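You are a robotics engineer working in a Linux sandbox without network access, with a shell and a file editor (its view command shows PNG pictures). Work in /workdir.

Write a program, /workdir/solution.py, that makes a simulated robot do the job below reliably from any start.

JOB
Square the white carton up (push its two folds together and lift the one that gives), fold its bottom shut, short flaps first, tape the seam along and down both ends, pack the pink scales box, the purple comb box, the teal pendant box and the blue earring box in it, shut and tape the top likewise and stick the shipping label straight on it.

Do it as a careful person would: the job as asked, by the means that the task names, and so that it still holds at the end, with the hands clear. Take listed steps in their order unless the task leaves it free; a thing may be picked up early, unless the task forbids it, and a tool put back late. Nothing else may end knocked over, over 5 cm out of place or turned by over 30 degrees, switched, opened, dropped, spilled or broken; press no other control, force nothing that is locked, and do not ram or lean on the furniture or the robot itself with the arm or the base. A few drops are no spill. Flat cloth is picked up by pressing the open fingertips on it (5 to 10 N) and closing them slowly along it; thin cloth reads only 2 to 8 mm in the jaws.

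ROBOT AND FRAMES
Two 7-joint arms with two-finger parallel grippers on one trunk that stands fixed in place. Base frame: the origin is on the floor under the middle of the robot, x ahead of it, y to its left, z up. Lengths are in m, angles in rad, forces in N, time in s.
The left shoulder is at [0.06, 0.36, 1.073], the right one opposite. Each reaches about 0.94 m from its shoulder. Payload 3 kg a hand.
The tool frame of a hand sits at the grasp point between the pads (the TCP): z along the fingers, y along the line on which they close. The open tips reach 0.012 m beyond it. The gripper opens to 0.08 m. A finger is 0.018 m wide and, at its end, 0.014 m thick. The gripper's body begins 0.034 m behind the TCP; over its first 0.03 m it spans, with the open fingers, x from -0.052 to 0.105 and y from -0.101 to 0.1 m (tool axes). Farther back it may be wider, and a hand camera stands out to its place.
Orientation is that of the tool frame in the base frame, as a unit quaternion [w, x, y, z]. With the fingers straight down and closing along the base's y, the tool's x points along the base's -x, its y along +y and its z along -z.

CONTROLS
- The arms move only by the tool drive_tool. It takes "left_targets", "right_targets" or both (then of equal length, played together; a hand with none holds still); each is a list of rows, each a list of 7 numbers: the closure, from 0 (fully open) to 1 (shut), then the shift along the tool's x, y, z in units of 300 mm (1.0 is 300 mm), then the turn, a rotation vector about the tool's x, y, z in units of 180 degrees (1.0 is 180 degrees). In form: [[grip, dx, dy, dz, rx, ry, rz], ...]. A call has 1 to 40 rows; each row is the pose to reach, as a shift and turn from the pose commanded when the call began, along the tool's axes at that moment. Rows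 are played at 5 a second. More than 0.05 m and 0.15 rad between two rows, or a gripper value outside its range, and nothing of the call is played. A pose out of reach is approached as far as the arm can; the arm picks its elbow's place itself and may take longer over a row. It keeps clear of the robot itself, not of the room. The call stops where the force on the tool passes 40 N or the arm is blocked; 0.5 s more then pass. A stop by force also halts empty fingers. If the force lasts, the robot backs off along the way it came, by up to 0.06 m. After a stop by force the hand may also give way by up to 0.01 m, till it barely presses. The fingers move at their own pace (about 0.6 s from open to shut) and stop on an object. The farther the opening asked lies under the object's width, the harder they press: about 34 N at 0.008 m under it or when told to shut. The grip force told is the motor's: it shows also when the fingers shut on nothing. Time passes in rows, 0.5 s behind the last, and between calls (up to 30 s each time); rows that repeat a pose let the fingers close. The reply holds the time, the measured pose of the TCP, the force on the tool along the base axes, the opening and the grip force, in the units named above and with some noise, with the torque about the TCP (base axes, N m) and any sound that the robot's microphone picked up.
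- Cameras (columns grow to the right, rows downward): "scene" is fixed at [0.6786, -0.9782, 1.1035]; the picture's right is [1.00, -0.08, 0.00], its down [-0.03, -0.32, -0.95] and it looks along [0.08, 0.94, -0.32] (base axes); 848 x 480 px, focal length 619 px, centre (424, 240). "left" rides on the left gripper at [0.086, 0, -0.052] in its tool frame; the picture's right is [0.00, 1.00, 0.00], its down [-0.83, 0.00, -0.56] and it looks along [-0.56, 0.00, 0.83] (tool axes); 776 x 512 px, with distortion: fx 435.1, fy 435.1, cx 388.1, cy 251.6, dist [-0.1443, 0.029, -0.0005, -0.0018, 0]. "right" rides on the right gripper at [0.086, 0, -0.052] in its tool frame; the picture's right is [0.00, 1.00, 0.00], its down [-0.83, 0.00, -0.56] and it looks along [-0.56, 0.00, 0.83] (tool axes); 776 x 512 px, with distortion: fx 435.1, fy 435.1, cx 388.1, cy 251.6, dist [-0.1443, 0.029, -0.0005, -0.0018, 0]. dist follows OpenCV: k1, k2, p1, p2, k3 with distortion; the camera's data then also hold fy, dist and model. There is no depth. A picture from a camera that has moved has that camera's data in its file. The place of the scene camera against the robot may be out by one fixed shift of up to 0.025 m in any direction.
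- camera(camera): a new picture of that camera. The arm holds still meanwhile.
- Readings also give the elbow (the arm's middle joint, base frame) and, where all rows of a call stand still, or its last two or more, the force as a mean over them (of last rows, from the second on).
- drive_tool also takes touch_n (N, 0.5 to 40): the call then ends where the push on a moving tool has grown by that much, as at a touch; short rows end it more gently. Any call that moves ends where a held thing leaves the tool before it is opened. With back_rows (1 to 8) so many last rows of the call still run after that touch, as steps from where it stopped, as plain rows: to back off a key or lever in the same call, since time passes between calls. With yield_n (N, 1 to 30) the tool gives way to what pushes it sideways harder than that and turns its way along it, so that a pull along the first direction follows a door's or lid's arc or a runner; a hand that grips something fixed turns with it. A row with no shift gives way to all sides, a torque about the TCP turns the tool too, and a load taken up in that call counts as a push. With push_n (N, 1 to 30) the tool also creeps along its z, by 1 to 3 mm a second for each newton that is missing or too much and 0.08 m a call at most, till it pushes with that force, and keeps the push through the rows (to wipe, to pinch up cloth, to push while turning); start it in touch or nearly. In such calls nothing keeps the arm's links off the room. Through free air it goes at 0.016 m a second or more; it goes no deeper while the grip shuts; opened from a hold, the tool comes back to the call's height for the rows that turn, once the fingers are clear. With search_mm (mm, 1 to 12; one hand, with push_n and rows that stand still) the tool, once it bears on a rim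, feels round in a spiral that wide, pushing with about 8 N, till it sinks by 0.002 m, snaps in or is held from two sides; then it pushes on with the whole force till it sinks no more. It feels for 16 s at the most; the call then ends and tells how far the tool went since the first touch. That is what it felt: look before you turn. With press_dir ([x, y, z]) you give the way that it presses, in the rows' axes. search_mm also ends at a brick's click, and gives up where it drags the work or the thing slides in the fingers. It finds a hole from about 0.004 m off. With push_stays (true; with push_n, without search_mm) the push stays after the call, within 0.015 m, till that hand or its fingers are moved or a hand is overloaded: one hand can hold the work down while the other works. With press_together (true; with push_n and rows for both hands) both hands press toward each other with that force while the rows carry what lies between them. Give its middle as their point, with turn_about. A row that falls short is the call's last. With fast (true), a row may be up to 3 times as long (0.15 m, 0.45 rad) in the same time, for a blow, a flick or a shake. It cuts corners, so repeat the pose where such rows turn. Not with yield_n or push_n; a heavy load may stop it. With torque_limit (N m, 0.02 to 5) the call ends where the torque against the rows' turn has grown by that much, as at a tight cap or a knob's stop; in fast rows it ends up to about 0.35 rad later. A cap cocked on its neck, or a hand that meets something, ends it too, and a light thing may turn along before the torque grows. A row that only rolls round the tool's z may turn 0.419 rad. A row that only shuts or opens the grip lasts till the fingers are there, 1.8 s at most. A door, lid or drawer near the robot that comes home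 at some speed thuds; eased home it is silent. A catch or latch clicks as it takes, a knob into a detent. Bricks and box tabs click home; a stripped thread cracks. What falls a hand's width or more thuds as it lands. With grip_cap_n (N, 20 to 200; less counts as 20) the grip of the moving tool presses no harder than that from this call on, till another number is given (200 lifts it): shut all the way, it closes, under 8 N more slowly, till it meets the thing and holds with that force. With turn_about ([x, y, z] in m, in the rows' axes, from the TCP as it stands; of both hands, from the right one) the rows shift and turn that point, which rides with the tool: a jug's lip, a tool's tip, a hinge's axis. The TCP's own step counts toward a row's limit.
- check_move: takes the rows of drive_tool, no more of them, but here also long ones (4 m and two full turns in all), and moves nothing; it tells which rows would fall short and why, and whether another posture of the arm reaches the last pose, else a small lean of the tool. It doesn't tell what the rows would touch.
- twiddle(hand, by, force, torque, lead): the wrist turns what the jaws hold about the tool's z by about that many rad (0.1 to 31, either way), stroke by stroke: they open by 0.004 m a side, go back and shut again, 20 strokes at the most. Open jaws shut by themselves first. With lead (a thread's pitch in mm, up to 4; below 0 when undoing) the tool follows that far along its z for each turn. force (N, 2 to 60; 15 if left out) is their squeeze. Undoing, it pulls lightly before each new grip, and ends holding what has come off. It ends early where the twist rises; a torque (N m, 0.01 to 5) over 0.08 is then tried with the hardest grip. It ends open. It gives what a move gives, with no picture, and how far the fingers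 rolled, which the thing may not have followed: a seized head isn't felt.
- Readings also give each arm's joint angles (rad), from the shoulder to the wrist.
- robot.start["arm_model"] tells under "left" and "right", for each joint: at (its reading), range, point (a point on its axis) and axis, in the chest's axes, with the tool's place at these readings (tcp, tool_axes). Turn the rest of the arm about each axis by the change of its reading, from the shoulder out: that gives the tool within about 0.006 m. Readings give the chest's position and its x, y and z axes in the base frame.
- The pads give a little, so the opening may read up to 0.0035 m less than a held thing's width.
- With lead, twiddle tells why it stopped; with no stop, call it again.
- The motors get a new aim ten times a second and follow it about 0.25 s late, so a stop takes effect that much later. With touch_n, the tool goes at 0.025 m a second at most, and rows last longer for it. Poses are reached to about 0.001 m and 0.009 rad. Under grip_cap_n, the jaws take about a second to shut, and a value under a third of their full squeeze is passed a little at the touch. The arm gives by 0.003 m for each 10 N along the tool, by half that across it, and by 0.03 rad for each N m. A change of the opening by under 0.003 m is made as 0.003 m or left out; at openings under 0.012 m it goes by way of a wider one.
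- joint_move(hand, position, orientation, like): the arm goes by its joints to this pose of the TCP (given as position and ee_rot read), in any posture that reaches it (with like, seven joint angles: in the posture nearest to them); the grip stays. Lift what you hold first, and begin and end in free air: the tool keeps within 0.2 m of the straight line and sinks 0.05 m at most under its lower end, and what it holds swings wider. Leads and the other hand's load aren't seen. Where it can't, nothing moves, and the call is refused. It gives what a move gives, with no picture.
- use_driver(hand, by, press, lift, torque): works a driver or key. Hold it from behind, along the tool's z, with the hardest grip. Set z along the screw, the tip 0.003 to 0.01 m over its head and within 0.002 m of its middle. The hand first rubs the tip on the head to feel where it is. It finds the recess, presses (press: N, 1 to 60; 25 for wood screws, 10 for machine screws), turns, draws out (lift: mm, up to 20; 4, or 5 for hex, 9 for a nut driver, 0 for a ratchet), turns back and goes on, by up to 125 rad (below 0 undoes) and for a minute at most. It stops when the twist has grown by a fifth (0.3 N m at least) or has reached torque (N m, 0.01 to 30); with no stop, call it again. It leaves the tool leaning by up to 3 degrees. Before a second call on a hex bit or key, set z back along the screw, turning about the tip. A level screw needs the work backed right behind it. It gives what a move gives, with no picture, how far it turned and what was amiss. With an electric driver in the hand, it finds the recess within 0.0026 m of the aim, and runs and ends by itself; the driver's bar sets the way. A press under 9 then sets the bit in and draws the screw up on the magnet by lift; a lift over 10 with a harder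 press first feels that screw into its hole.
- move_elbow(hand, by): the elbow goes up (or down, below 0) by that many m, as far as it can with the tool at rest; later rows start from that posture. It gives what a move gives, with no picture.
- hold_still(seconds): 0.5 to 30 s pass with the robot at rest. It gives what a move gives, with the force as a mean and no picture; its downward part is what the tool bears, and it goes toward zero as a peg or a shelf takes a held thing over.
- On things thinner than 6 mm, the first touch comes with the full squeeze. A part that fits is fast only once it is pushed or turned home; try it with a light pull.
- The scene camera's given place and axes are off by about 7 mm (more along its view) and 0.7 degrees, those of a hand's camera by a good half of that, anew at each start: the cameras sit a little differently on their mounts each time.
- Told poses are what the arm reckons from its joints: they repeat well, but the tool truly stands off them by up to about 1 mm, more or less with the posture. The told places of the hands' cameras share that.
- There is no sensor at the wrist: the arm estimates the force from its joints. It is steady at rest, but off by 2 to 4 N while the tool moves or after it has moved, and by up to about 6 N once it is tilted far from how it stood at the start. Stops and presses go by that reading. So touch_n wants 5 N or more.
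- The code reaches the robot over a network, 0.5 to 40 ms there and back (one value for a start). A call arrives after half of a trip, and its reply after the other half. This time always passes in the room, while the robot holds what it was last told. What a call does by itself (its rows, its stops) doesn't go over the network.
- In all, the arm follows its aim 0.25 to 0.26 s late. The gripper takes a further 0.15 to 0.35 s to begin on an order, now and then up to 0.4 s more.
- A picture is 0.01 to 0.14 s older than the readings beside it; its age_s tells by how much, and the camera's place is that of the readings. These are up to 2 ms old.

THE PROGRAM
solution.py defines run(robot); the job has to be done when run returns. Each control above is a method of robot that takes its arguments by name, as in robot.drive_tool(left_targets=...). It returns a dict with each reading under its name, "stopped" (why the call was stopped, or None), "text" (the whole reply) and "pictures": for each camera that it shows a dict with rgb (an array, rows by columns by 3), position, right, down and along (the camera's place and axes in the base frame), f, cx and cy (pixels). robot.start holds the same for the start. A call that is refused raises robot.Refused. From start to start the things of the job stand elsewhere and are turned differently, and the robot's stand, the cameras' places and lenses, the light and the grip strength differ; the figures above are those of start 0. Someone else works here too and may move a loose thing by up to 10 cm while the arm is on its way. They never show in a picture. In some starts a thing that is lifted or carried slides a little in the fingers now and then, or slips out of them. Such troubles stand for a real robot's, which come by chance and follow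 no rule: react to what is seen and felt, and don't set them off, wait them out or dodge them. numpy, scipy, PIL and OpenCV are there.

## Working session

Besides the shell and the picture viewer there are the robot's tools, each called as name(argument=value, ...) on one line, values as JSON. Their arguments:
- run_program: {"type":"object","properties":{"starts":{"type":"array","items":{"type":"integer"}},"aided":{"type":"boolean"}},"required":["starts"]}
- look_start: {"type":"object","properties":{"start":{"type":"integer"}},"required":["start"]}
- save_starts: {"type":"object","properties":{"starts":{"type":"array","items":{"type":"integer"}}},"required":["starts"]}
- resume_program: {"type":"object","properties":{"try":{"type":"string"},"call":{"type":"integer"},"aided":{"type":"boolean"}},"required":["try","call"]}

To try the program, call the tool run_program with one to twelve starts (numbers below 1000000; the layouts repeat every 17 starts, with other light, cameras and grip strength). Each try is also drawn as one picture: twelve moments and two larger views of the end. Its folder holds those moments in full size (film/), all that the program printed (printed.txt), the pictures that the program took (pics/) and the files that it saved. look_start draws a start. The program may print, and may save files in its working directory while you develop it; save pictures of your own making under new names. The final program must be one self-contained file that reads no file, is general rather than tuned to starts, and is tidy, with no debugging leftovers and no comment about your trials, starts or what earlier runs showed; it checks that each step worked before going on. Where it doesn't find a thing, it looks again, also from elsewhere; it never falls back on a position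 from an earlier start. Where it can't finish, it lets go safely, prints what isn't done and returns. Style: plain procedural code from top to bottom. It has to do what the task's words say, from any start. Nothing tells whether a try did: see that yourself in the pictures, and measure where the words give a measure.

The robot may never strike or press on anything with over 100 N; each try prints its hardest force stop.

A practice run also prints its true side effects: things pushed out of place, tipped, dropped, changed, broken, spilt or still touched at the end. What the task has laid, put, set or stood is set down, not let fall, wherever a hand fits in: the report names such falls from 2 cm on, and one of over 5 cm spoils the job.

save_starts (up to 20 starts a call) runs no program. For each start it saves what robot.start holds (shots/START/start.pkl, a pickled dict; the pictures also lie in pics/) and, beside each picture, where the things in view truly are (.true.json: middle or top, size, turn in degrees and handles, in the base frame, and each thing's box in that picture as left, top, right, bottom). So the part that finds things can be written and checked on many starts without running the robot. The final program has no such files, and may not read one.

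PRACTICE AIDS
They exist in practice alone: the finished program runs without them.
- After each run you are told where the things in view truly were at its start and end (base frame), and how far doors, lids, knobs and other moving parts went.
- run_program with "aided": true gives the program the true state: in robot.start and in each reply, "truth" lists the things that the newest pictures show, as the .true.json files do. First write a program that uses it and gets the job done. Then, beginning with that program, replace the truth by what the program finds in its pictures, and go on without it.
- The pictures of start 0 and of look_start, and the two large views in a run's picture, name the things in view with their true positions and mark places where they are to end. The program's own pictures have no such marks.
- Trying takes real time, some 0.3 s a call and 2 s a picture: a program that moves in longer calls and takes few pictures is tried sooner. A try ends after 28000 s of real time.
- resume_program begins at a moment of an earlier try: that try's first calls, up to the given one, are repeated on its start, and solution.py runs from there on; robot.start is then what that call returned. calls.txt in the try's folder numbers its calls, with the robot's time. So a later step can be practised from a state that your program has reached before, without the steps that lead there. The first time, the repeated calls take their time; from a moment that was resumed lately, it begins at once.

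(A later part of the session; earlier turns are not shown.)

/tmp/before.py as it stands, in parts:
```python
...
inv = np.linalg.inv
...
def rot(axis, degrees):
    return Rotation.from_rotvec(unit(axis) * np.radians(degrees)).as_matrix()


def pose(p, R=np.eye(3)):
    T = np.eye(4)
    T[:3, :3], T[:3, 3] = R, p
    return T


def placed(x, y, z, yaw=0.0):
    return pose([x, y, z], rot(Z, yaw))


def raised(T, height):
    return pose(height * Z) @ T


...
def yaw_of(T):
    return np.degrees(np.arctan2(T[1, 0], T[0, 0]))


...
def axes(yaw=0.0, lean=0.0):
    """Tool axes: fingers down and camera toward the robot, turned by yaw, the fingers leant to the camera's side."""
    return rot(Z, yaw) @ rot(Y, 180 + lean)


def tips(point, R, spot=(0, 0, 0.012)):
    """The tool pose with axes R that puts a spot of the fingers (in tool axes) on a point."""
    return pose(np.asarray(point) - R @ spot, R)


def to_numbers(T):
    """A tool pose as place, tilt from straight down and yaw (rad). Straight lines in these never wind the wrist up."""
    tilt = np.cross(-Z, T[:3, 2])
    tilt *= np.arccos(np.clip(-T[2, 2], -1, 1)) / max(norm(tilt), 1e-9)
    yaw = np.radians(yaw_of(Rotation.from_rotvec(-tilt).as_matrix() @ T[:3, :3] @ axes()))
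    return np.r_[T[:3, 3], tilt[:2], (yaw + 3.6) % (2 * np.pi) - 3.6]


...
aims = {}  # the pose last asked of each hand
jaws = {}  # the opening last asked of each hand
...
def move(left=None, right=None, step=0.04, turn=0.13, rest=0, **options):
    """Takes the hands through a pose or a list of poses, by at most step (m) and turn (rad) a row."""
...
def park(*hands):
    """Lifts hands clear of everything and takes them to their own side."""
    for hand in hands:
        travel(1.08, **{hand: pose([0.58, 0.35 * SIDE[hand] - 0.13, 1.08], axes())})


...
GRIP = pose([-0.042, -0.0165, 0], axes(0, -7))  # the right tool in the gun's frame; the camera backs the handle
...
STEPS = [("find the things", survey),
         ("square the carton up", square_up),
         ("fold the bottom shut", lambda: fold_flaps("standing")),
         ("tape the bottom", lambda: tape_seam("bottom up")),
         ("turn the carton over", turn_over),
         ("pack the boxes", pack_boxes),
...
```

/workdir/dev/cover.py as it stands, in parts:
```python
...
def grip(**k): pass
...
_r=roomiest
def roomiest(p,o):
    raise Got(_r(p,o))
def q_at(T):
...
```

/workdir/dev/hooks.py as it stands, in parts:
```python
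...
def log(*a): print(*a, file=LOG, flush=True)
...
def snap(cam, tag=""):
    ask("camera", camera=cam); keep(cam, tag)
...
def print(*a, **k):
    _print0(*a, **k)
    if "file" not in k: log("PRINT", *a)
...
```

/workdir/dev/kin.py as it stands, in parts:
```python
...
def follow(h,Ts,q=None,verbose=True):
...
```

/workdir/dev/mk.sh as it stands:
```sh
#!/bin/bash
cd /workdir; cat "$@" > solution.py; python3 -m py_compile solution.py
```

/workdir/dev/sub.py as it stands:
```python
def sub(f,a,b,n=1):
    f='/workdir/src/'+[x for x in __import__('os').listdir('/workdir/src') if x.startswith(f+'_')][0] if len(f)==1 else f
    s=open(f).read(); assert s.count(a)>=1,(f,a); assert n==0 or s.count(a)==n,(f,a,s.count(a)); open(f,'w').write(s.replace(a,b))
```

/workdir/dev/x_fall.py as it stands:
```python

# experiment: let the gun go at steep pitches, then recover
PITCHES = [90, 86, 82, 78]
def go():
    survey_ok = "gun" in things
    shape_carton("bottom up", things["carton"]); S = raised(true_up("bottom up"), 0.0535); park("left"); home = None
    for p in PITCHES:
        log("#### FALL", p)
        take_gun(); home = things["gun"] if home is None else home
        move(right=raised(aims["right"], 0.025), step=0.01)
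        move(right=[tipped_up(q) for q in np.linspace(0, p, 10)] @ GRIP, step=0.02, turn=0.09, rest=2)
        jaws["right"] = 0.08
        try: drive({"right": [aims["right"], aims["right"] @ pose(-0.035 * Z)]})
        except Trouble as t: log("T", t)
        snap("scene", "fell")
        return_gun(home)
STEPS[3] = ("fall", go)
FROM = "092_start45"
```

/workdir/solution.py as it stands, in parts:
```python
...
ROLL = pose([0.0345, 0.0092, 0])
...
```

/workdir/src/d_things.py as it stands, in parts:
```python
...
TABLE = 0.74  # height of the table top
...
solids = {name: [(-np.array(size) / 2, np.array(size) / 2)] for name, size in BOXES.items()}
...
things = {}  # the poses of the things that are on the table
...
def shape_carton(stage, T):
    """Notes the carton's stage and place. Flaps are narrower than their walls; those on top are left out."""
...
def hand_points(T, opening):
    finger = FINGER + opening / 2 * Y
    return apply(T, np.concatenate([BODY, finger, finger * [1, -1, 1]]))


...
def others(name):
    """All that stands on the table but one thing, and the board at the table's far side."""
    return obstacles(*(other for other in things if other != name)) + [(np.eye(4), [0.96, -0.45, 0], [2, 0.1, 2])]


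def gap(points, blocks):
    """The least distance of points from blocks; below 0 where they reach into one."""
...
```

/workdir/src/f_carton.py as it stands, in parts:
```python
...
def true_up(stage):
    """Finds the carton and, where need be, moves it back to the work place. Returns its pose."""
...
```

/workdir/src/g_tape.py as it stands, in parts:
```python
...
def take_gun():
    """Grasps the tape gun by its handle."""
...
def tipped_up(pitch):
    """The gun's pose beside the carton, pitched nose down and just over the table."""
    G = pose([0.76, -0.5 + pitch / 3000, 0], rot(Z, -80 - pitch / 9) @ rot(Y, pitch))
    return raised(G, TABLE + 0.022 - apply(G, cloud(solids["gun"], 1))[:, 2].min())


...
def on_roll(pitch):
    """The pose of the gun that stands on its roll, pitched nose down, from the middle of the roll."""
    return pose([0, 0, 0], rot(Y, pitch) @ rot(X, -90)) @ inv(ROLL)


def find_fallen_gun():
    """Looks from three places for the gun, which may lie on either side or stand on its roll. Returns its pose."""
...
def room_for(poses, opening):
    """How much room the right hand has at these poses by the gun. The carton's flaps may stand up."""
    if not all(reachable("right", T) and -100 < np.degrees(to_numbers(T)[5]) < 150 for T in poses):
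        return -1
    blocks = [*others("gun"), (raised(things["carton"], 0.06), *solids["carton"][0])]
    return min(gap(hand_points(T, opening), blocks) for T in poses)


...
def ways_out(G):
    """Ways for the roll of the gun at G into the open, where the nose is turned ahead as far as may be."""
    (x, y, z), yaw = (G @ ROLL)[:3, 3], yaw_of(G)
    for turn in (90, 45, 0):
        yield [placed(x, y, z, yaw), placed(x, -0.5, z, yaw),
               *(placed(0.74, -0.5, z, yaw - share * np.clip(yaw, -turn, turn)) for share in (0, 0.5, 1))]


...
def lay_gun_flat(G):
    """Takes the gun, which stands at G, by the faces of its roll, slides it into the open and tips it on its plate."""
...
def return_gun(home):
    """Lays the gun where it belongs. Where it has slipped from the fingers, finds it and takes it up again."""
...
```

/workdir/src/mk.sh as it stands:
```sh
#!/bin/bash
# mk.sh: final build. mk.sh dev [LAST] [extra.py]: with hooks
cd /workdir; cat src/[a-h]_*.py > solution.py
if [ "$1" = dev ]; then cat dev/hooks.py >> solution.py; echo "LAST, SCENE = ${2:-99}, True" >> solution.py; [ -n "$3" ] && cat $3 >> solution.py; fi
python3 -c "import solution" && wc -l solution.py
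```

```bash
cd /workdir && PYTHONPATH=dev python3 - <<'E'
from sub import sub
sub('g','''def lay_gun_flat(G):
    """Takes the gun, which stands at G, by the faces of its roll, slides it into the open and tips it on its plate."""
    middle, edge = placed(*(G @ ROLL)[:3, 3], yaw_of(G)), pose([0, -0.027, -0.053])
    ends = [(G, *solids["gun"][part]) for part in (0, 3)]
    grasps = [tips([0, 0, 0], axes(turn, lean), 0.028 * Z) for lean in (0, -20, 20, -40, 40) for turn in (0, 180)]
    grasps = [grasp for grasp in grasps if gap(hand_points(middle @ grasp, 0.06), ends) > 0.008]
    tipping = [edge @ pose(0.003 * Z, rot(X, angle)) @ inv(edge) for angle in (15, 30, 45)]
    path = roomiest([[T @ grasp for T in [*way, *(way[-1] @ tipping)]] for way in ways_out(G) for grasp in grasps], 0.08)
    if not move(right=path[0], step=0.005, touch_n=8):
        grip(right=0)
        move(right=path, step=0.008, turn=0.06, touch_n=20)
        grip(right=0.08)
        move(right=aims["right"] @ pose(-0.07 * Z), step=0.005)
''','''def lay_gun_flat(G):
    """Tips the gun, which stands on its roll at G, onto its plate.

    It is slid into the open by the roll's faces first. Where the hand cannot take these, it is pushed over on the spot.
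    """
    middle, edge = placed(*(G @ ROLL)[:3, 3], yaw_of(G)), pose([0, -0.027, -0.053])
    ends = [(G, *solids["gun"][part]) for part in (0, 3)]
    tipping = [edge @ pose(0.003 * Z, rot(X, angle)) @ inv(edge) for angle in (15, 30, 45)]
    grasps = [tips([0, 0, 0], axes(turn, lean), 0.028 * Z) for lean in (0, -20, 20, -40, 40) for turn in (0, 180)]
    grasps = [grasp for grasp in grasps if gap(hand_points(middle @ grasp, 0.06), ends) > 0.008]
    try:
        path = roomiest([np.array([*way, *way[-1] @ tipping]) @ T for way in ways_out(G) for T in grasps], 0.08)
    except Trouble:
        arc = ((0.062, 0.024), (0.041, 0.024), (0.021, 0.042), (0, 0.053), (-0.03, 0.058))  # level, it would only slide
        path = roomiest([[middle @ tips([x, y, z], axes(turn, lean)) for y, z in arc] for lean in (0, -20, 20)
                         for x in (0, -0.015, 0.015) for turn in range(0, 360, 10)], 0, ends)
    opening = jaws["right"]
    if not move(right=path[0], step=0.005, touch_n=8):
        grip(right=0)
        move(right=path, step=0.004, turn=0.06, rest=5, touch_n=20)
        grip(right=opening)
        move(right=aims["right"] @ pose(-0.07 * Z), step=0.005)
''')
sub('g','def room_for(poses, opening):','def room_for(poses, opening, blocks=()):')
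sub('g','blocks = [*others("gun"), (raised','blocks = [*blocks, *others("gun"), (raised')
sub('g','def roomiest(paths, opening):','def roomiest(paths, opening, blocks=()):')
sub('g','room_for(path, opening), 0.025','room_for(path, opening, blocks), 0.025')
E
sed -i 's/def roomiest(p,o):/def roomiest(p,o,b=()):/; s/raise Got(_r(p,o))/raise Got(_r(p,o,b),o)/; s/row.append(.  ok. if e<.003/row.append(("  ok" if g.args[1] else "push") if e<.003/' dev/cover.py
awk 'length>120' src/*.py; time python3 dev/cover.py "bottom up" tail nose
```

```text
tail heading -180 -150 -120  -90  -60  -30    0   30   60   90  120  150
0.62 -0.45   push push   ok   ok   ok   ok   ok   ok   ok   ok push push
0.72 -0.36   push   --   --    x    x   ok   ok   ok   ok   ok push push
0.72 -0.50   push push   ok   ok   ok   ok   ok   ok   ok   ok push push
0.80 -0.36      x    x   --   ok    x   ok   ok   ok   ok   ok push    x
0.80 -0.55     --   --   --   ok   ok   ok   ok   ok   ok   ok push push
0.86 -0.36      x    x    x   --    x    x    x    x   ok   --   --    x
0.86 -0.55     --    x    x   --   ok   ok   ok   ok push   --   --   --
0.86 -0.20      x    x    x   --    x    x    x    x   --   --    x    x
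nose heading -180 -150 -120  -90  -60  -30    0   30   60   90  120  150
0.62 -0.45     ok   ok   ok   ok   ok push   --   -- push push push   ok
0.72 -0.36     ok   ok   ok   ok   ok push   --   --   -- push push   ok
0.72 -0.50     ok   ok   ok   ok   ok push   --   -- push push push   ok
0.80 -0.36     ok   ok   ok   ok   --   --   --   --   -- push push   ok
0.80 -0.55     ok   ok   ok   ok   --   --   --   -- push push push   ok
0.86 -0.36      x   ok   ok   --   --    x    x    x   --   -- push    x
0.86 -0.55     ok   ok   --   --   --   --   --   --   -- push push   ok
0.86 -0.20      x   --   --   --   --    x    x    x   --   --   --    x
real	0m57.944s
user	0m57.888s
sys	0m0.047s
```

```bash
cd /workdir && src/mk.sh dev 4 dev/x_fall.py && cat dev/gl.sh && grep -h "FOUND" runs/*/log.txt | head -30; grep "#### STEP" runs/103_start8/log.txt runs/103_start47/log.txt
```

```text
1559 solution.py
#!/bin/bash
# gl.sh DIR: log of the gun recovery
grep "FALL\|FOUND\|PRINT\|TROUBLE\|lay_gun_flat:\|slide_gun_out:\|take_gun:\|put_gun_back:\|stops so far" /workdir/runs/$1/log.txt | sed -E 's/ t[0-9]+ / /; s/ e-?[0-9]+,[0-9]+//; s/ T-?[0-9.]+//; s/, /,/g' | cut -c1-130
FOUND [ 0.652 -0.428  0.79 ] yaw 179 pitch -20 up 0 ([0.654, -0.428, 0.789], 179.0)
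FOUND [ 0.653 -0.355  0.79 ] yaw 180 pitch -20 up 0 ([0.655, -0.355, 0.789], 180.0)
FOUND [ 0.653 -0.355  0.79 ] yaw 180 pitch -20 up 0 ([0.655, -0.355, 0.789], 180.0)
FOUND [ 0.653 -0.355  0.79 ] yaw 180 pitch -20 up 0 ([0.655, -0.355, 0.789], 180.0)
FOUND [ 0.653 -0.355  0.79 ] yaw 180 pitch -20 up 0 ([0.655, -0.355, 0.789], 180.0)
FOUND [ 0.653 -0.355  0.79 ] yaw 180 pitch -20 up 0 ([0.655, -0.355, 0.789], 180.0)
FOUND [ 0.667 -0.461  0.79 ] yaw -169 pitch -20 up 0 ([0.669, -0.46, 0.789], -169.0)
FOUND [ 0.654 -0.337  0.769] yaw 174 pitch -0 up 1 ([0.656, -0.336, 0.769], 174.0)
FOUND [ 0.779 -0.533  0.769] yaw 99 pitch -0 up 1 ([0.778, -0.535, 0.769], 98.0)
FOUND [ 0.704 -0.482  0.79 ] yaw -169 pitch -20 up 0 ([0.708, -0.479, 0.789], -170.0)
FOUND [ 0.69  -0.356  0.769] yaw 172 pitch -0 up 1 ([0.691, -0.355, 0.769], 172.0)
FOUND [ 0.77  -0.535  0.769] yaw 88 pitch -0 up 1 ([0.768, -0.536, 0.769], 88.0)
FOUND [ 0.756 -0.474  0.79 ] yaw -164 pitch -20 up 0 ([0.76, -0.473, 0.789], -164.0)
FOUND [ 0.718 -0.341  0.769] yaw -176 pitch -0 up 1 ([0.72, -0.34, 0.769], -176.0)
FOUND [ 0.752 -0.468  0.769] yaw -96 pitch -0 up 1 ([0.752, -0.465, 0.769], -96.0)
FOUND [ 0.8   -0.362  0.79 ] yaw -105 pitch -20 up 0 ([0.806, -0.356, 0.789], -106.0)
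FOUND [ 0.799 -0.362  0.79 ] yaw -106 pitch -20 up 0 ([0.806, -0.356, 0.789], -106.0)
FOUND [ 0.8   -0.362  0.79 ] yaw -105 pitch -20 up 0 ([0.806, -0.356, 0.789], -106.0)
FOUND [ 0.8   -0.362  0.79 ] yaw -105 pitch -20 up 0 ([0.806, -0.356, 0.789], -106.0)
FOUND [ 0.8   -0.362  0.79 ] yaw -105 pitch -20 up 0 ([0.806, -0.356, 0.789], -106.0)
FOUND [ 0.8   -0.363  0.79 ] yaw -105 pitch -20 up 0 ([0.806, -0.356, 0.789], -106.0)
FOUND [ 0.704 -0.466  0.769] yaw -77 pitch -0 up 1 ([0.704, -0.467, 0.769], -78.0)
FOUND [ 0.807 -0.548  0.79 ] yaw -177 pitch -20 up 0 None
FOUND [ 0.815 -0.552  0.79 ] yaw -173 pitch -20 up 0 None
FOUND [ 0.815 -0.552  0.79 ] yaw -173 pitch -20 up 0 None
FOUND [ 0.815 -0.552  0.79 ] yaw -173 pitch -20 up 0 None
FOUND [ 0.815 -0.552  0.79 ] yaw -172 pitch -20 up 0 None
FOUND [ 0.816 -0.552  0.79 ] yaw -173 pitch -20 up 0 None
runs/103_start8/log.txt:#### STEP 0 find the things at call 0 t0 real 0
runs/103_start8/log.txt:#### STEP 1 square the carton up at call 6 t4 real 29
runs/103_start8/log.txt:#### STEP 2 fold the bottom shut at call 64 t140 real 165
runs/103_start8/log.txt:#### STEP 3 tape the bottom at call 82 t183 real 200
runs/103_start8/log.txt:#### STEP 4 turn the carton over at call 227 t538 real 647
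runs/103_start8/log.txt:#### STEP 5 pack the boxes at call 259 t598 real 714
runs/103_start8/log.txt:#### STEP 6 fold the top shut at call 353 t801 real 913
runs/103_start8/log.txt:#### STEP 7 tape the top at call 374 t855 real 971
runs/103_start47/log.txt:#### STEP 0 find the things at call 0 t0 real 0
runs/103_start47/log.txt:#### STEP 1 square the carton up at call 6 t5 real 30
runs/103_start47/log.txt:#### STEP 2 fold the bottom shut at call 69 t150 real 179
runs/103_start47/log.txt:#### STEP 3 tape the bottom at call 87 t194 real 217
runs/103_start47/log.txt:#### STEP 4 turn the carton over at call 200 t425 real 510
runs/103_start47/log.txt:#### STEP 5 pack the boxes at call 230 t484 real 574
runs/103_start47/log.txt:#### STEP 6 fold the top shut at call 331 t701 real 787
runs/103_start47/log.txt:#### STEP 7 tape the top at call 351 t752 real 838
```

resume_program(try="092_start45", call=95, aided=true)

```text
start 45: the program ran to its end; ended at 978 s after 279 calls; force stops 0; side effects: none; picture: runs/104_start45/film.png
truly, at the start (base frame, m): white carton middle [0.712, -0.223, 0.742], turned -78.0 degrees; pink scales box middle [0.608, 0.025, 0.756], turned 180.0 degrees; white carton inside top [0.668, -0.232, 0.828], turned -78.0 degrees; purple comb box middle [0.762, 0.02, 0.752], turned 103.0 degrees; teal pendant box middle [0.609, 0.192, 0.754], turned 171.0 degrees; blue earring box middle [0.723, 0.165, 0.755], turned 167.0 degrees; shipping label middle [0.875, 0.052, 0.815], turned -106.0 degrees; white carton back bottom flap middle [0.654, -0.408, 0.752], turned to 0.0 degrees (shut 90.0, open 0.0); white carton front bottom flap middle [0.62, -0.242, 0.742], turned to 0.0 degrees (shut 90.0, open 0.0); white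 carton right bottom flap middle [0.665, -0.442, 0.745], turned to -0.0 degrees (shut 90.0, open 0.0); white carton left bottom flap middle [0.616, -0.206, 0.749], turned to 0.0 degrees (shut 90.0, open 0.0); white carton back wall middle [0.746, -0.389, 0.752], turned to 178.0 degrees (shut 90.0, open 0.0); white carton left wall middle [0.705, -0.188, 0.749], turned to 2.0 degrees (shut 90.0, open 0.0); white carton back top flap middle [0.838, -0.37, 0.752], turned to 0.0 degrees (shut 90.0, open 0.0); white carton front top flap middle [0.804, -0.204, 0.742], turned to 0.0 degrees (shut 90.0, open 0.0); white carton left top flap middle [0.793, -0.17, 0.749], turned to 0.0 degrees (shut 90.0, open 0.0)
truly, at the end (base frame, m): white carton middle [0.643, -0.052, 0.876], turned -180.0 degrees; pink scales box middle [0.608, 0.025, 0.756], turned 180.0 degrees; teal pendant box middle [0.609, 0.192, 0.754], turned 171.0 degrees; shipping label middle [0.875, 0.052, 0.815], turned -106.0 degrees; teal tape gun middle [0.722, -0.616, 0.769], turned -13.0 degrees; white carton front bottom flap middle [0.643, -0.083, 0.958], turned to 44.9 degrees (shut 90.0, open 0.0); white carton right bottom flap middle [0.567, -0.138, 0.924], turned to 88.3 degrees (shut 90.0, open 0.0); white carton front top flap middle [0.643, -0.053, 0.783], turned to 0.7 degrees (shut 90.0, open 0.0); white carton back wall middle [0.648, -0.226, 0.876], turned to 88.6 degrees (shut 90.0, open 0.0); white carton right wall middle [0.524, -0.14, 0.876], turned to 91.4 degrees (shut 90.0, open 0.0); white carton back bottom flap middle [0.648, -0.195, 0.957], turned to 45.8 degrees (shut 90.0, open 0.0); white carton back top flap middle [0.648, -0.226, 0.783], turned to 0.4 degrees (shut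 90.0, open 0.0)
truly, parts that move: white carton back bottom flap turns from 90 (shut) to 0 (open) degrees: 0 at the start, 0 to 89.8 on the way, 45.8 at the end; white carton front bottom flap turns from 90 (shut) to 0 (open) degrees: 0 at the start, 0 to 88.8 on the way, 44.9 at the end; white carton right bottom flap turns from 90 (shut) to 0 (open) degrees: -0 at the start, -0 to 151.4 on the way, 88.3 at the end; white carton left bottom flap turns from 90 (shut) to 0 (open) degrees: 0 at the start, 0 to 164.3 on the way, 95.8 at the end; white carton back wall turns from 90 (shut) to 0 (open) degrees: 178 at the start, 45 to 178 on the way, 88.6 at the end; white carton left wall turns from 90 (shut) to 0 (open) degrees: 2 at the start, 2 to 135 on the way, 91.4 at the end; white carton back top flap turns from 90 (shut) to 0 (open) degrees: 0 at the start, 0 to 0.5 on the way, 0.4 at the end; white carton front top flap turns from 90 (shut) to 0 (open) degrees: 0 at the start, 0 to 0.8 on the way, 0.7 at the end
```

```bash
cd /workdir && sed -i 's/lay_gun_flat:\\|/lay_gun_flat:\\|stand_gun_up:\\|/' dev/gl.sh && dev/gl.sh 104_start45
```

```text
#### FALL 90
123 go/take_gun:1027 r[679,-623,769] F[2,-1,0] w49.8
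FOUND [ 0.684 -0.451  0.79 ] yaw -167 pitch -20 up 0 ([0.685,-0.449,0.789],-167.0)
144 free_gun/lay_gun_flat:1260 r[682,-519,828] F[-2,-1,0] w0.0
146 free_gun/lay_gun_flat:1262 r[661,-429,862] F[0,-2,0] w0.0
148 free_gun/lay_gun_flat:1264 r[680,-443,928] F[0,-2,-1] w0.0
FOUND [ 0.664 -0.33   0.769] yaw 177 pitch -0 up 1 ([0.665,-0.329,0.769],176.0)
158 free_gun/slide_gun_out:1238 r[629,-337,807] F[1,-1,0] w50.0 TOUCH
159 free_gun/slide_gun_out:1240 r[740,-501,806] F[2,-2,7] w49.8
160 free_gun/slide_gun_out:1240 r[741,-501,806] F[1,-1,8] w50.0
FOUND [ 0.763 -0.532  0.769] yaw 104 pitch -0 up 1 ([0.762,-0.533,0.769],103.0)
175 return_gun/take_gun:1027 r[787,-570,769] F[0,0,-1] w50.0
178 return_gun/put_gun_back:1038 r[678,-623,794] F[2,0,-5] w22.0
179 return_gun/put_gun_back:1039 r[678,-623,769] F[2,0,-3] w22.0 TOUCH
181 return_gun/put_gun_back:1042 r[679,-624,969] F[0,-1,-1] w50.0
#### FALL 86
189 go/take_gun:1027 r[680,-625,769] F[1,1,-1] w50.0
FOUND [ 0.621 -0.473  0.825] yaw 174 pitch 50 up 0 ([0.619,-0.472,0.827],173.0)
210 free_gun/lay_gun_flat:1260 r[596,-470,819] F[2,-2,0] w79.6
212 free_gun/lay_gun_flat:1262 r[718,-498,820] F[0,0,0] w54.1
213 free_gun/lay_gun_flat:1262 r[737,-434,818] F[1,0,-6] w54.1
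215 free_gun/lay_gun_flat:1264 r[717,-386,865] F[1,0,-1] w80.0
FOUND [ 0.771 -0.405  0.769] yaw -150 pitch -0 up 1 ([0.772,-0.404,0.769],-150.0)
227 free_gun/slide_gun_out:1238 r[746,-430,806] F[1,-1,0] w50.0 TOUCH
228 free_gun/slide_gun_out:1240 r[742,-500,806] F[0,-2,8] w50.0
FOUND [ 0.737 -0.47   0.769] yaw -91 pitch -0 up 1 ([0.736,-0.469,0.769],-91.0)
245 return_gun/take_gun:1027 r[720,-427,769] F[1,1,0] w50.0
248 return_gun/put_gun_back:1038 r[679,-623,796] F[1,0,-5] w22.0
249 return_gun/put_gun_back:1039 r[679,-624,769] F[1,0,-2] w22.0 TOUCH
251 return_gun/put_gun_back:1042 r[680,-622,969] F[2,-1,-1] w50.0
#### FALL 82
260 go/take_gun:1027 r[679,-624,769] F[1,-1,-1] w50.0
FOUND [ 0.685 -0.489  0.79 ] yaw -167 pitch -20 up 0 ([0.686,-0.487,0.789],-167.0)
279 free_gun/lay_gun_flat:1260 r[683,-556,829] F[1,-2,0] w0.0
281 free_gun/lay_gun_flat:1262 r[662,-466,862] F[2,-1,-1] w0.0
283 free_gun/lay_gun_flat:1264 r[681,-482,928] F[2,0,-2] w0.0
FOUND [ 0.665 -0.369  0.769] yaw 171 pitch -0 up 1 ([0.666,-0.369,0.769],170.0)
294 free_gun/slide_gun_out:1238 r[629,-371,806] F[0,-1,-1] w50.0 TOUCH
295 free_gun/slide_gun_out:1240 r[741,-502,806] F[0,-2,8] w50.2
296 free_gun/slide_gun_out:1240 r[741,-501,806] F[0,-1,8] w50.2
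FOUND [ 0.755 -0.537  0.769] yaw 95 pitch -0 up 1 ([0.753,-0.539,0.769],95.0)
311 return_gun/take_gun:1027 r[774,-580,770] F[-2,-2,0] w50.0
314 return_gun/put_gun_back:1038 r[679,-623,795] F[0,0,-3] w22.0
315 return_gun/put_gun_back:1039 r[679,-624,770] F[1,0,-3] w22.0 TOUCH
317 return_gun/put_gun_back:1042 r[678,-622,968] F[1,-1,0] w50.0
#### FALL 78
325 go/take_gun:1027 r[681,-623,769] F[0,-2,0] w50.0
FOUND [ 0.709 -0.412  0.79 ] yaw -121 pitch -20 up 0 ([0.709,-0.408,0.789],-122.0)
345 free_gun/lay_gun_flat:1260 r[700,-427,814] F[1,0,-2] w80.0
347 free_gun/lay_gun_flat:1262 r[742,-484,815] F[2,0,3] w54.0
348 free_gun/lay_gun_flat:1262 r[712,-511,821] F[1,-1,-5] w54.0
349 free_gun/lay_gun_flat:1262 r[693,-542,814] F[1,-2,-4] w54.0
351 free_gun/lay_gun_flat:1264 r[635,-552,853] F[2,0,-1] w80.0
FOUND [ 0.668 -0.528  0.769] yaw -58 pitch -0 up 1 None
367 return_gun/take_gun:1027 r[630,-501,769] F[1,0,-2] w50.0
370 return_gun/put_gun_back:1038 r[678,-624,795] F[0,0,-4] w22.0
371 return_gun/put_gun_back:1039 r[678,-624,769] F[1,0,-2] w22.0 TOUCH
373 return_gun/put_gun_back:1042 r[679,-623,969] F[0,1,-2] w50.0
```

```bash
cd /workdir && ls runs | tail -3 && grep -n "PRINT\|take_gun:\|see gun" runs/103_start8/log.txt | cut -c1-150 | head -30; grep -n "PRINT\|see gun" runs/103_start47/log.txt | cut -c1-150 | head -20; sed -n '225,230p' runs/103_start8/calls.txt | cut -c1-150
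```

```text
103_start74
103_start8
104_start45
7:   see gun True 0.89 [ 0.7681 -0.5888] 21.6  1.5s
161:   see gun True 0.88 [ 0.7675 -0.5892] 21.6 err [1 1 0] 1 0.6s
164:   see gun True 0.77 [ 0.7674 -0.5904] 22.0 err [0 0 0] 1 0.7s
168:   see gun True 0.93 [ 0.7724 -0.5883] 21.3 err [5 2 0] 0 0.7s
169:98 t215 tape_seam/take_gun:1025 r[734, -621, 769] F[0, 0, 0] T0.00 w50.2 e-49,120
297:PRINT The tape gun is not back yet, because a held thing slipped out of the fingers.
315:PRINT The tape gun is not free yet, because the hand cannot get at the tape gun.
328:PRINT The tape gun is not free yet, because the hand cannot get at the tape gun.
342:PRINT The tape gun is not free yet, because the hand cannot get at the tape gun.
354:PRINT The tape gun is not free yet, because the hand cannot get at the tape gun.
366:PRINT The tape gun is not free yet, because the hand cannot get at the tape gun.
378:PRINT The tape gun is not free yet, because the hand cannot get at the tape gun.
379:PRINT The tape gun is left where it fell.
673:PRINT TROUBLE tape the top the tape gun has fallen where the hand cannot take it
7:   see gun True 0.91 [ 0.7301 -0.5736] 3.1  1.4s
172:   see gun True 0.93 [ 0.7314 -0.5761] 2.7 err [-3  0  0] 1 0.7s
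175:   see gun True 0.80 [ 0.7319 -0.5768] 3.2 err [-2 -1  0] 1 0.7s
178:   see gun True 0.93 [ 0.729  -0.5767] 2.8 err [-5 -1  0] 1 0.7s
638:   see gun True 0.94 [ 0.7414 -0.5761] 3.9 err [-2  0  0] 1 0.6s
641:   see gun True 0.81 [ 0.7418 -0.577 ] 4.3 err [-1 -1  0] 1 0.7s
645:   see gun True 0.93 [ 0.7389 -0.577 ] 4.0 err [-4 -1  0] 1 0.7s
874:   see gun True 0.94 [ 0.752  -0.5747] 4.9 err [-2  0  0] 1 0.7s
878:   see gun True 0.76 [ 0.7526 -0.5757] 5.3 err [-1 -1  0] 1 0.8s
881:   see gun True 0.93 [ 0.7496 -0.5756] 5.0 err [-4 -1  0] 1 0.6s
1109:   see gun True 0.94 [ 0.7518 -0.577 ] 5.0 err [-2  0  0] 1 0.7s
1112:   see gun True 0.80 [ 0.7523 -0.5778] 5.3 err [-2 -1  0] 1 0.7s
1115:   see gun True 0.93 [ 0.749  -0.5778] 5.0 err [-5 -1  0] 1 0.7s
1133:PRINT Laying the gun down, because the gun has slid in the fingers.
1143:PRINT The tape gun is not back yet, because a held thing slipped out of the fingers.
1160:PRINT The tape gun is not free yet, because the hand cannot get at the tape gun.
1170:PRINT The tape gun is not free yet, because the hand cannot get at the tape gun.
1180:PRINT The tape gun is not free yet, because the hand cannot get at the tape gun.
1190:PRINT The tape gun is not free yet, because the hand cannot get at the tape gun.
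1200:PRINT The tape gun is not free yet, because the hand cannot get at the tape gun.
225 532.4 s drive_tool
226 532.4 s camera
227 537.9 s drive_tool
228 538.0 s camera
229 538.7 s drive_tool
230 541.8 s joint_move
```

```bash
cd /workdir && cat > dev/x_up.py <<'E'

# experiment: recover the gun that lies upside down
def go():
    home = placed(0.7675, -0.5892, TABLE + 0.029, 21.6); things["gun"] = home
    return_gun(home)
STEPS[4] = ("recover", go)
FROM = "103_start8"
E
src/mk.sh dev 5 dev/x_up.py
```

```text
1548 solution.py
```

resume_program(try="103_start8", call=227, aided=true)

```text
start 8: the program ran to its end; ended at 743 s after 69 calls; force stops 0; side effects: none; picture: runs/105_start8/film.png
truly, at the start (base frame, m): white carton middle [0.718, -0.184, 0.742], turned -95.0 degrees; pink scales box middle [0.653, 0.148, 0.756], turned -100.0 degrees; white carton inside top [0.673, -0.18, 0.828], turned -95.0 degrees; purple comb box middle [0.625, 0.032, 0.752], turned 15.0 degrees; teal pendant box middle [0.729, 0.29, 0.754], turned 44.0 degrees; blue earring box middle [0.768, 0.16, 0.755], turned -94.0 degrees; shipping label middle [0.75, 0.044, 0.815], turned -97.0 degrees; label feeder middle [0.775, 0.041, 0.777], turned -97.0 degrees; white carton left bottom flap middle [0.631, -0.141, 0.749], turned to 0.0 degrees (shut 90.0, open 0.0); white carton front bottom flap middle [0.624, -0.175, 0.742], turned to 0.0 degrees (shut 90.0, open 0.0); white carton back bottom flap middle [0.609, -0.345, 0.752], turned to 0.0 degrees (shut 90.0, open 0.0); white carton right bottom flap middle [0.61, -0.38, 0.745], turned to -0.0 degrees (shut 90.0, open 0.0); white carton left wall middle [0.721, -0.149, 0.749], turned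 to 2.0 degrees (shut 90.0, open 0.0); white carton back wall middle [0.703, -0.353, 0.752], turned to 178.0 degrees (shut 90.0, open 0.0); white carton right wall middle [0.7, -0.388, 0.745], turned to 2.0 degrees (shut 90.0, open 0.0)
truly, at the end (base frame, m): white carton middle [0.642, -0.052, 0.876], turned -179.0 degrees; pink scales box middle [0.653, 0.148, 0.756], turned -100.0 degrees; white carton inside top [0.643, -0.139, 0.921], turned -179.0 degrees; purple comb box middle [0.625, 0.032, 0.752], turned 15.0 degrees; teal pendant box middle [0.729, 0.29, 0.754], turned 44.0 degrees; blue earring box middle [0.768, 0.16, 0.755], turned -94.0 degrees; shipping label middle [0.75, 0.044, 0.815], turned -97.0 degrees; teal tape gun middle [0.769, -0.588, 0.769], turned 22.0 degrees; white carton front bottom flap middle [0.642, -0.095, 0.927], turned to 90.3 degrees (shut 90.0, open 0.0); white carton right bottom flap middle [0.567, -0.138, 0.923], turned to 90.9 degrees (shut 90.0, open 0.0); label feeder middle [0.775, 0.041, 0.777], turned -97.0 degrees; white carton front top flap middle [0.642, -0.053, 0.783], turned to 0.6 degrees (shut 90.0, open 0.0); white carton back wall middle [0.65, -0.226, 0.876], turned to 87.9 degrees (shut 90.0, open 0.0); white carton right wall middle [0.524, -0.14, 0.876], turned to 92.1 degrees (shut 90.0, open 0.0); white carton left bottom flap middle [0.725, -0.14, 0.921], turned to 93.1 degrees (shut 90.0, open 0.0); white carton back bottom flap middle [0.65, -0.183, 0.927], turned to 89.9 degrees (shut 90.0, open 0.0)
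truly, parts that move: white carton left bottom flap turns from 90 (shut) to 0 (open) degrees: 0 at the start, 0 to 159.7 on the way, 93.1 at the end; white carton front bottom flap turns from 90 (shut) to 0 (open) degrees: 0 at the start, -0.7 to 90.3 on the way, 90.3 at the end; white carton back bottom flap turns from 90 (shut) to 0 (open) degrees: 0 at the start, -0.6 to 90.3 on the way, 89.9 at the end; white carton right bottom flap turns from 90 (shut) to 0 (open) degrees: -0 at the start, -0 to 156.3 on the way, 90.9 at the end; white carton left wall turns from 90 (shut) to 0 (open) degrees: 2 at the start, 2 to 135 on the way, 92.1 at the end; white carton back wall turns from 90 (shut) to 0 (open) degrees: 178 at the start, 45 to 178 on the way, 87.9 at the end; white carton right wall turns from 90 (shut) to 0 (open) degrees: 2 at the start, 2 to 135 on the way, 92.1 at the end; white carton right top flap turns from 90 (shut) to 0 (open) degrees: -0 at the start, -0 to -0 on the way, 0 at the end
```

```bash
cd /workdir && dev/gl.sh 105_start8; sed -n '1133,1215p' runs/103_start47/log.txt | cut -c1-140 | grep -v "pic\|^     =" | head -30
```

```text
FOUND [ 0.63  -0.459  0.79 ] yaw 179 pitch -20 up 0 None
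244 free_gun/lay_gun_flat:1260 r[613,-523,829] F[1,0,0] w0.0
246 free_gun/lay_gun_flat:1262 r[614,-430,863] F[1,-1,0] w0.0
248 free_gun/lay_gun_flat:1264 r[635,-443,928] F[1,0,-1] w0.0
FOUND [ 0.639 -0.333  0.769] yaw 161 pitch -0 up 1 ([0.643,-0.332,0.769],161.0)
259 free_gun/slide_gun_out:1238 r[604,-330,806] F[0,-1,0] w50.2 TOUCH
260 free_gun/slide_gun_out:1240 r[733,-500,806] F[-3,-1,10] w49.2
261 free_gun/slide_gun_out:1240 r[741,-500,806] F[3,0,9] w50.2
FOUND [ 0.776 -0.522  0.769] yaw 123 pitch -0 up 1 None
273 free_gun/slide_gun_out:1238 r[750,-499,806] F[0,-1,1] w50.2 TOUCH
274 free_gun/slide_gun_out:1240 r[741,-500,806] F[0,-2,8] w50.2
FOUND [ 0.723 -0.539  0.769] yaw 40 pitch -0 up 1 None
289 return_gun/take_gun:1027 r[702,-580,769] F[1,0,0] w49.8
292 return_gun/put_gun_back:1038 r[734,-620,795] F[-1,0,-4] w22.1
293 return_gun/put_gun_back:1039 r[734,-620,772] F[1,0,-3] w22.1 TOUCH
295 return_gun/put_gun_back:1042 r[736,-620,968] F[0,0,-1] w50.2
PRINT Laying the gun down, because the gun has slid in the fingers.
635 t1312 return_gun/grip:169 r[813, -138, 978] F[-1, -1, -4] T0.33 w21.7 e-39,118
636 t1314 return_gun/withdraw_gun:1084 r[811, -136, 1002] F[-2, 0, -6] T0.29 w21.7 e-39,119
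638 t1317 return_gun/withdraw_gun:1085 r[744, -470, 996] F[-1, -1, -6] T0.29 w21.7 e-52,118
640 t1321 return_gun/withdraw_gun:1086 r[739, -430, 945] F[-1, -1, -1] T0.16 w0.0 e-43,127 stopped in row 14 (right hand): the held thing le
PRINT The tape gun is not back yet, because a held thing slipped out of the fingers.
641 t1321 return_gun/grip:169 r[739, -430, 945] F[-1, 0, -1] T0.16 w0.0 e-43,127
642 t1323 return_gun/grip:169 r[739, -431, 945] F[-1, -1, -2] T0.08 w50.0 e-43,127
643 t1327 park/travel:198 l[579, 220, 1082] F[0, 1, 0] T-0.03 w64.0 e40,139
644 t1328 travel/settle:177 l[580, 220, 1081] F[1, 0, 0] T0.22 w64.0 e39,139
645 t1333 park/travel:198 r[580, -480, 1079] F[0, 1, -1] T0.15 w50.0 e-38,139
646 t1335 find_fallen_gun/travel:198 r[519, -549, 1080] F[0, 1, -1] T0.06 w50.0 e-38,140
648 t1337 find_fallen_gun/travel:198 r[550, -280, 1080] F[-1, 0, 1] T-0.01 w50.0 e-34,140
650 t1340 find_fallen_gun/travel:198 r[720, -300, 1080] F[-1, 0, -1] T0.05 w50.0 e-36,134
FOUND [ 0.8   -0.362  0.79 ] yaw -105 pitch -20 up 0 ([0.806, -0.356, 0.789], -106.0)
PRINT The tape gun is not free yet, because the hand cannot get at the tape gun.
652 t1359 find_fallen_gun/travel:198 r[520, -550, 1080] F[1, 1, 0] T0.25 w50.0 e-37,140
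654 t1362 find_fallen_gun/travel:198 r[550, -280, 1080] F[0, 0, -1] T0.16 w50.0 e-34,140
656 t1364 find_fallen_gun/travel:198 r[720, -301, 1080] F[-1, 0, -2] T-0.09 w50.0 e-36,134
FOUND [ 0.799 -0.362  0.79 ] yaw -106 pitch -20 up 0 ([0.806, -0.356, 0.789], -106.0)
PRINT The tape gun is not free yet, because the hand cannot get at the tape gun.
658 t1383 find_fallen_gun/travel:198 r[520, -550, 1080] F[0, 0, -1] T0.13 w50.0 e-37,140
660 t1386 find_fallen_gun/travel:198 r[550, -280, 1080] F[-1, -1, -1] T0.05 w50.0 e-34,140
662 t1388 find_fallen_gun/travel:198 r[720, -300, 1079] F[-1, 0, 0] T-0.11 w50.0 e-37,134
FOUND [ 0.8   -0.362  0.79 ] yaw -105 pitch -20 up 0 ([0.806, -0.356, 0.789], -106.0)
PRINT The tape gun is not free yet, because the hand cannot get at the tape gun.
664 t1407 find_fallen_gun/travel:198 r[519, -549, 1080] F[1, 0, -1] T0.32 w50.0 e-37,140
666 t1409 find_fallen_gun/travel:198 r[550, -280, 1079] F[-1, 0, -1] T-0.07 w50.0 e-33,140
668 t1412 find_fallen_gun/travel:198 r[720, -300, 1080] F[0, 1, -1] T0.05 w50.0 e-38,134
FOUND [ 0.8   -0.362  0.79 ] yaw -105 pitch -20 up 0 ([0.806, -0.356, 0.789], -106.0)
```

View /workdir/runs/105_start8/film.png

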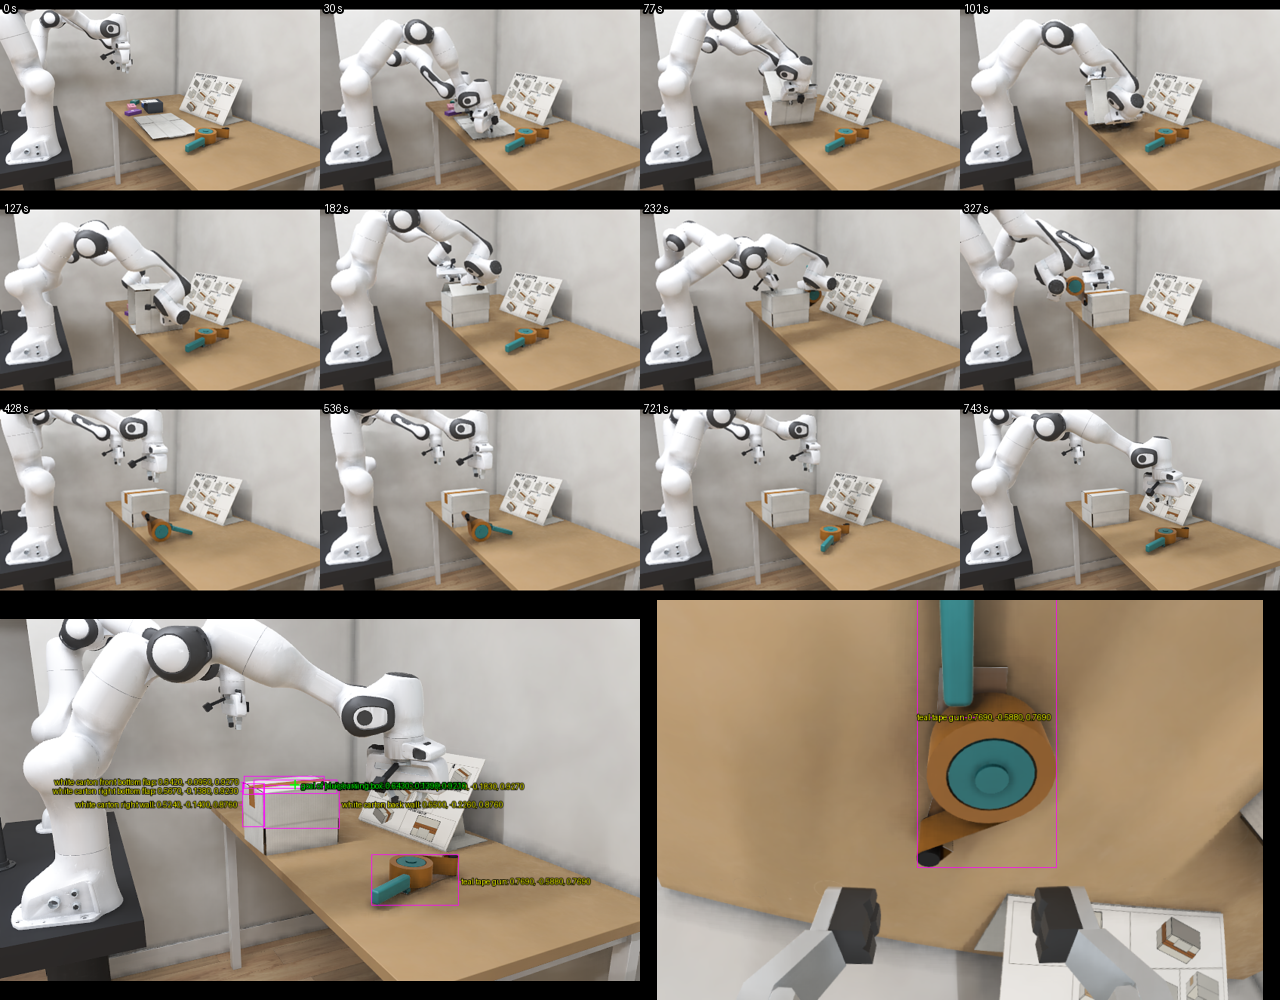

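```bash
cd /workdir && cat > dev/x_up.py <<'E'

# experiment: put the gun upside down, then recover
def go():
    shape_carton("bottom up", things["carton"]); S = raised(true_up("bottom up"), 0.0535); park("left"); home = None
    for p, y in ((90, -0.42), (90, -0.3)):
        log("#### FALL", p)
        take_gun(); home = things["gun"] if home is None else home
        move(right=raised(aims["right"], 0.025), step=0.01)
        move(right=[tipped_up(q) for q in np.linspace(0, p, 10)] @ GRIP, step=0.02, turn=0.09, rest=2)
        standing = placed(0.66, y - 0.04, TABLE + 0.053, 180) @ on_roll(45) @ GRIP
        move(right=raised(standing, 0.03), step=0.02, turn=0.09, rest=2)
        move(right=raised(standing, -0.01), step=0.003, touch_n=6)
        grip(right=0.05); move(right=aims["right"] @ pose(-0.07 * Z), step=0.01)
        G = find_fallen_gun()
        middle = placed(*(G @ ROLL)[:3, 3], yaw_of(G) + 180)
        arc = ((0.062, 0.024), (0.041, 0.024), (0.021, 0.042), (0, 0.053), (-0.03, 0.058))
        try:
            path = roomiest([[middle @ tips([x, y, z], axes(turn, lean)) for y, z in arc] for lean in (0, -20, 20) for x in (0, -0.015, 0.015) for turn in range(0, 360, 10)], 0, [(G, *solids["gun"][k]) for k in (0, 3)])
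            move(right=path, step=0.004, rest=5, touch_n=12)
            move(right=aims["right"] @ pose(-0.07 * Z), step=0.005)
        except Trouble as t: log("PRINT setup", t)
        snap("scene", "fell")
        return_gun(home)
        snap("scene", "back")
STEPS[3] = ("fall", go)
FROM = "092_start45"
E
src/mk.sh dev 4 dev/x_up.py
```

```text
1567 solution.py
```

resume_program(try="092_start45", call=95, aided=true)

```text
start 45: the program ran to its end; ended at 470 s after 104 calls; force stops 0; side effects: parcel gun is still touched; picture: runs/106_start45/film.png
truly, at the start (base frame, m): white carton middle [0.712, -0.223, 0.742], turned -78.0 degrees; pink scales box middle [0.608, 0.025, 0.756], turned 180.0 degrees; white carton inside top [0.668, -0.232, 0.828], turned -78.0 degrees; purple comb box middle [0.762, 0.02, 0.752], turned 103.0 degrees; teal pendant box middle [0.609, 0.192, 0.754], turned 171.0 degrees; blue earring box middle [0.723, 0.165, 0.755], turned 167.0 degrees; shipping label middle [0.875, 0.052, 0.815], turned -106.0 degrees; white carton back bottom flap middle [0.654, -0.408, 0.752], turned to 0.0 degrees (shut 90.0, open 0.0); white carton front bottom flap middle [0.62, -0.242, 0.742], turned to 0.0 degrees (shut 90.0, open 0.0); white carton right bottom flap middle [0.665, -0.442, 0.745], turned to -0.0 degrees (shut 90.0, open 0.0); white carton left bottom flap middle [0.616, -0.206, 0.749], turned to 0.0 degrees (shut 90.0, open 0.0); white carton back wall middle [0.746, -0.389, 0.752], turned to 178.0 degrees (shut 90.0, open 0.0); white carton left wall middle [0.705, -0.188, 0.749], turned to 2.0 degrees (shut 90.0, open 0.0); white carton back top flap middle [0.838, -0.37, 0.752], turned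 to 0.0 degrees (shut 90.0, open 0.0); white carton front top flap middle [0.804, -0.204, 0.742], turned to 0.0 degrees (shut 90.0, open 0.0); white carton left top flap middle [0.793, -0.17, 0.749], turned to 0.0 degrees (shut 90.0, open 0.0)
truly, at the end (base frame, m): white carton middle [0.643, -0.052, 0.876], turned -180.0 degrees; pink scales box middle [0.608, 0.025, 0.756], turned 180.0 degrees; purple comb box middle [0.821, 0.219, 0.752], turned 74.0 degrees; teal pendant box middle [0.609, 0.192, 0.754], turned 171.0 degrees; blue earring box middle [0.723, 0.165, 0.755], turned 167.0 degrees; shipping label middle [0.875, 0.052, 0.815], turned -106.0 degrees; teal tape gun middle [0.761, -0.478, 0.913], turned -86.0 degrees; white carton back wall middle [0.648, -0.226, 0.876], turned to 88.6 degrees (shut 90.0, open 0.0); white carton back bottom flap middle [0.648, -0.195, 0.957], turned to 45.8 degrees (shut 90.0, open 0.0); white carton back top flap middle [0.648, -0.226, 0.783], turned to 0.4 degrees (shut 90.0, open 0.0); white carton front bottom flap middle [0.643, -0.083, 0.958], turned to 45.0 degrees (shut 90.0, open 0.0); carton leaflet middle [1.065, -0.269, 0.873], turned -90.0 degrees; white carton right wall middle [0.524, -0.139, 0.876], turned to 91.4 degrees (shut 90.0, open 0.0); white carton front top flap middle [0.643, -0.053, 0.783], turned to 0.5 degrees (shut 90.0, open 0.0); white carton right top flap middle [0.524, -0.139, 0.787], turned to 0.0 degrees (shut 90.0, open 0.0)
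truly, parts that move: white carton back bottom flap turns from 90 (shut) to 0 (open) degrees: 0 at the start, 0 to 45.9 on the way, 45.8 at the end; white carton front bottom flap turns from 90 (shut) to 0 (open) degrees: 0 at the start, 0 to 45.3 on the way, 45 at the end; white carton right bottom flap turns from 90 (shut) to 0 (open) degrees: -0 at the start, -0 to 88.7 on the way, 88.4 at the end; white carton left bottom flap turns from 90 (shut) to 0 (open) degrees: 0 at the start, 0 to 95.9 on the way, 95.8 at the end; white carton back wall turns from 90 (shut) to 0 (open) degrees: 178 at the start, 88.1 to 178 on the way, 88.6 at the end; white carton left wall turns from 90 (shut) to 0 (open) degrees: 2 at the start, 2 to 91.9 on the way, 91.4 at the end; white carton back top flap turns from 90 (shut) to 0 (open) degrees: 0 at the start, 0 to 0.4 on the way, 0.4 at the end; white carton front top flap turns from 90 (shut) to 0 (open) degrees: 0 at the start, 0 to 0.5 on the way, 0.5 at the end
TROUBLE fall the arm stopped: a pose is out of reach
```

```bash
cd /workdir && tail -14 runs/106_start45/log.txt | cut -c1-260; cat > dev/t1.py <<'E'
exec(open('/workdir/dev/vt.py').read())
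import kin
def show(name,Ts):
    print(name)
    for T in Ts: print('  ',np.round(T[:3,3],3),'z',np.round(T[:3,2],2),'yaw %.0f'%np.degrees(to_numbers(T)[5]))
    o=kin.follow('right',[pose([.58,-.48,1.08],axes()),*Ts],verbose=False)
    print('  err',[round(e,3) for _,e in o],np.round(o[-1][0],2))
show('setup',[tipped_up(0)@GRIP,tipped_up(45)@GRIP,tipped_up(90)@GRIP,placed(0.66,-.46,TABLE+.053,180)@on_roll(45)@GRIP])
show('stand',[tipped_up(0)@FAR_GRIP,tipped_up(45)@FAR_GRIP,tipped_up(90)@FAR_GRIP,placed(0.74,-.5,TABLE+.053)@on_roll(45)@OVER@FAR_GRIP])
E
python3 dev/t1.py
```

```text
193 t459 go/take_gun:1027 r[678, -624, 769] F[2, 0, -2] T0.05 w50.0 e-29,115
194 t461 take_gun/grip:169 r[678, -624, 769] F[2, -1, -2] T0.28 w22.0 e-29,115
195 t462 go:1549 r[678, -625, 793] F[0, 0, -4] T0.17 w22.0 e-29,117
     = gun[.723 -.616 .793] y-11.0 t0
196 t470 go:1550 r[743, -461, 951] F[1, -1, -4] T0.10 w22.0 e-35,109 right hand out of reach, approached as far as the arm can: row 36 (row 36: joint 1 at its end (1 is at the shoulder); short by 0.005 m and 0
     = C[.643 -.052 .876] y-180.0 t90 Bb=46 fb=45 lw=91 rb=88; gun[.761 -.477 .914] y-86.0 t65
TROUBLE the arm stopped: a pose is out of reach [('go', 1550), ('move', 159), ('drive', 145)]
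[[1.304, -0.063, -1.025, 2.082, -0.058, 1.096, 0.307], [-2.861, -1.538, 1.536, 1.22, 2.306, 2.393, 0.93]] [[0.134, 0.3561, 1.3911], [0.386, -0.3509, 1.0859]]
PRINT TROUBLE fall the arm stopped: a pose is out of reach
     = C[.643 -.052 .876] y-180.0 t90 Bb=46 fb=45 lw=91
   pic v027_scene_trouble
     = C[.643 -.052 .876] y-180.0 t90 Bb=46 fb=45; gun[.761 -.478 .913] y-86.0 t65
   pic v028_left_trouble
   pic v029_right_trouble
setup
   [ 0.736 -0.462  0.791] z [ 0.02 -0.12 -0.99] yaw -80
   [ 0.741 -0.457  0.921] z [-0.05  0.61 -0.79] yaw -85
   [ 0.744 -0.47   0.958] z [-0.    0.99 -0.12] yaw -90
   [ 0.696 -0.46   0.865] z [-0.09  0.99 -0.09] yaw -130
  err [np.float64(0.0), np.float64(0.0), np.float64(0.0), np.float64(0.0), np.float64(0.0)] [-0.53  1.13  0.09  1.15  1.05  1.89  1.56]
stand
   [ 0.734 -0.446  0.796] z [ 0.02 -0.12 -0.99] yaw -80
   [ 0.74  -0.449  0.936] z [-0.05  0.61 -0.79] yaw -85
   [ 0.744 -0.475  0.974] z [-0.    0.99 -0.12] yaw -90
   [ 0.693 -0.505  0.877] z [ 0.09  0.99 -0.09] yaw -50
  err [np.float64(0.0), np.float64(0.0), np.float64(0.0), np.float64(0.0), np.float64(0.0)] [-0.7   1.06  0.22  1.29  1.02  1.74 -0.  ]
```

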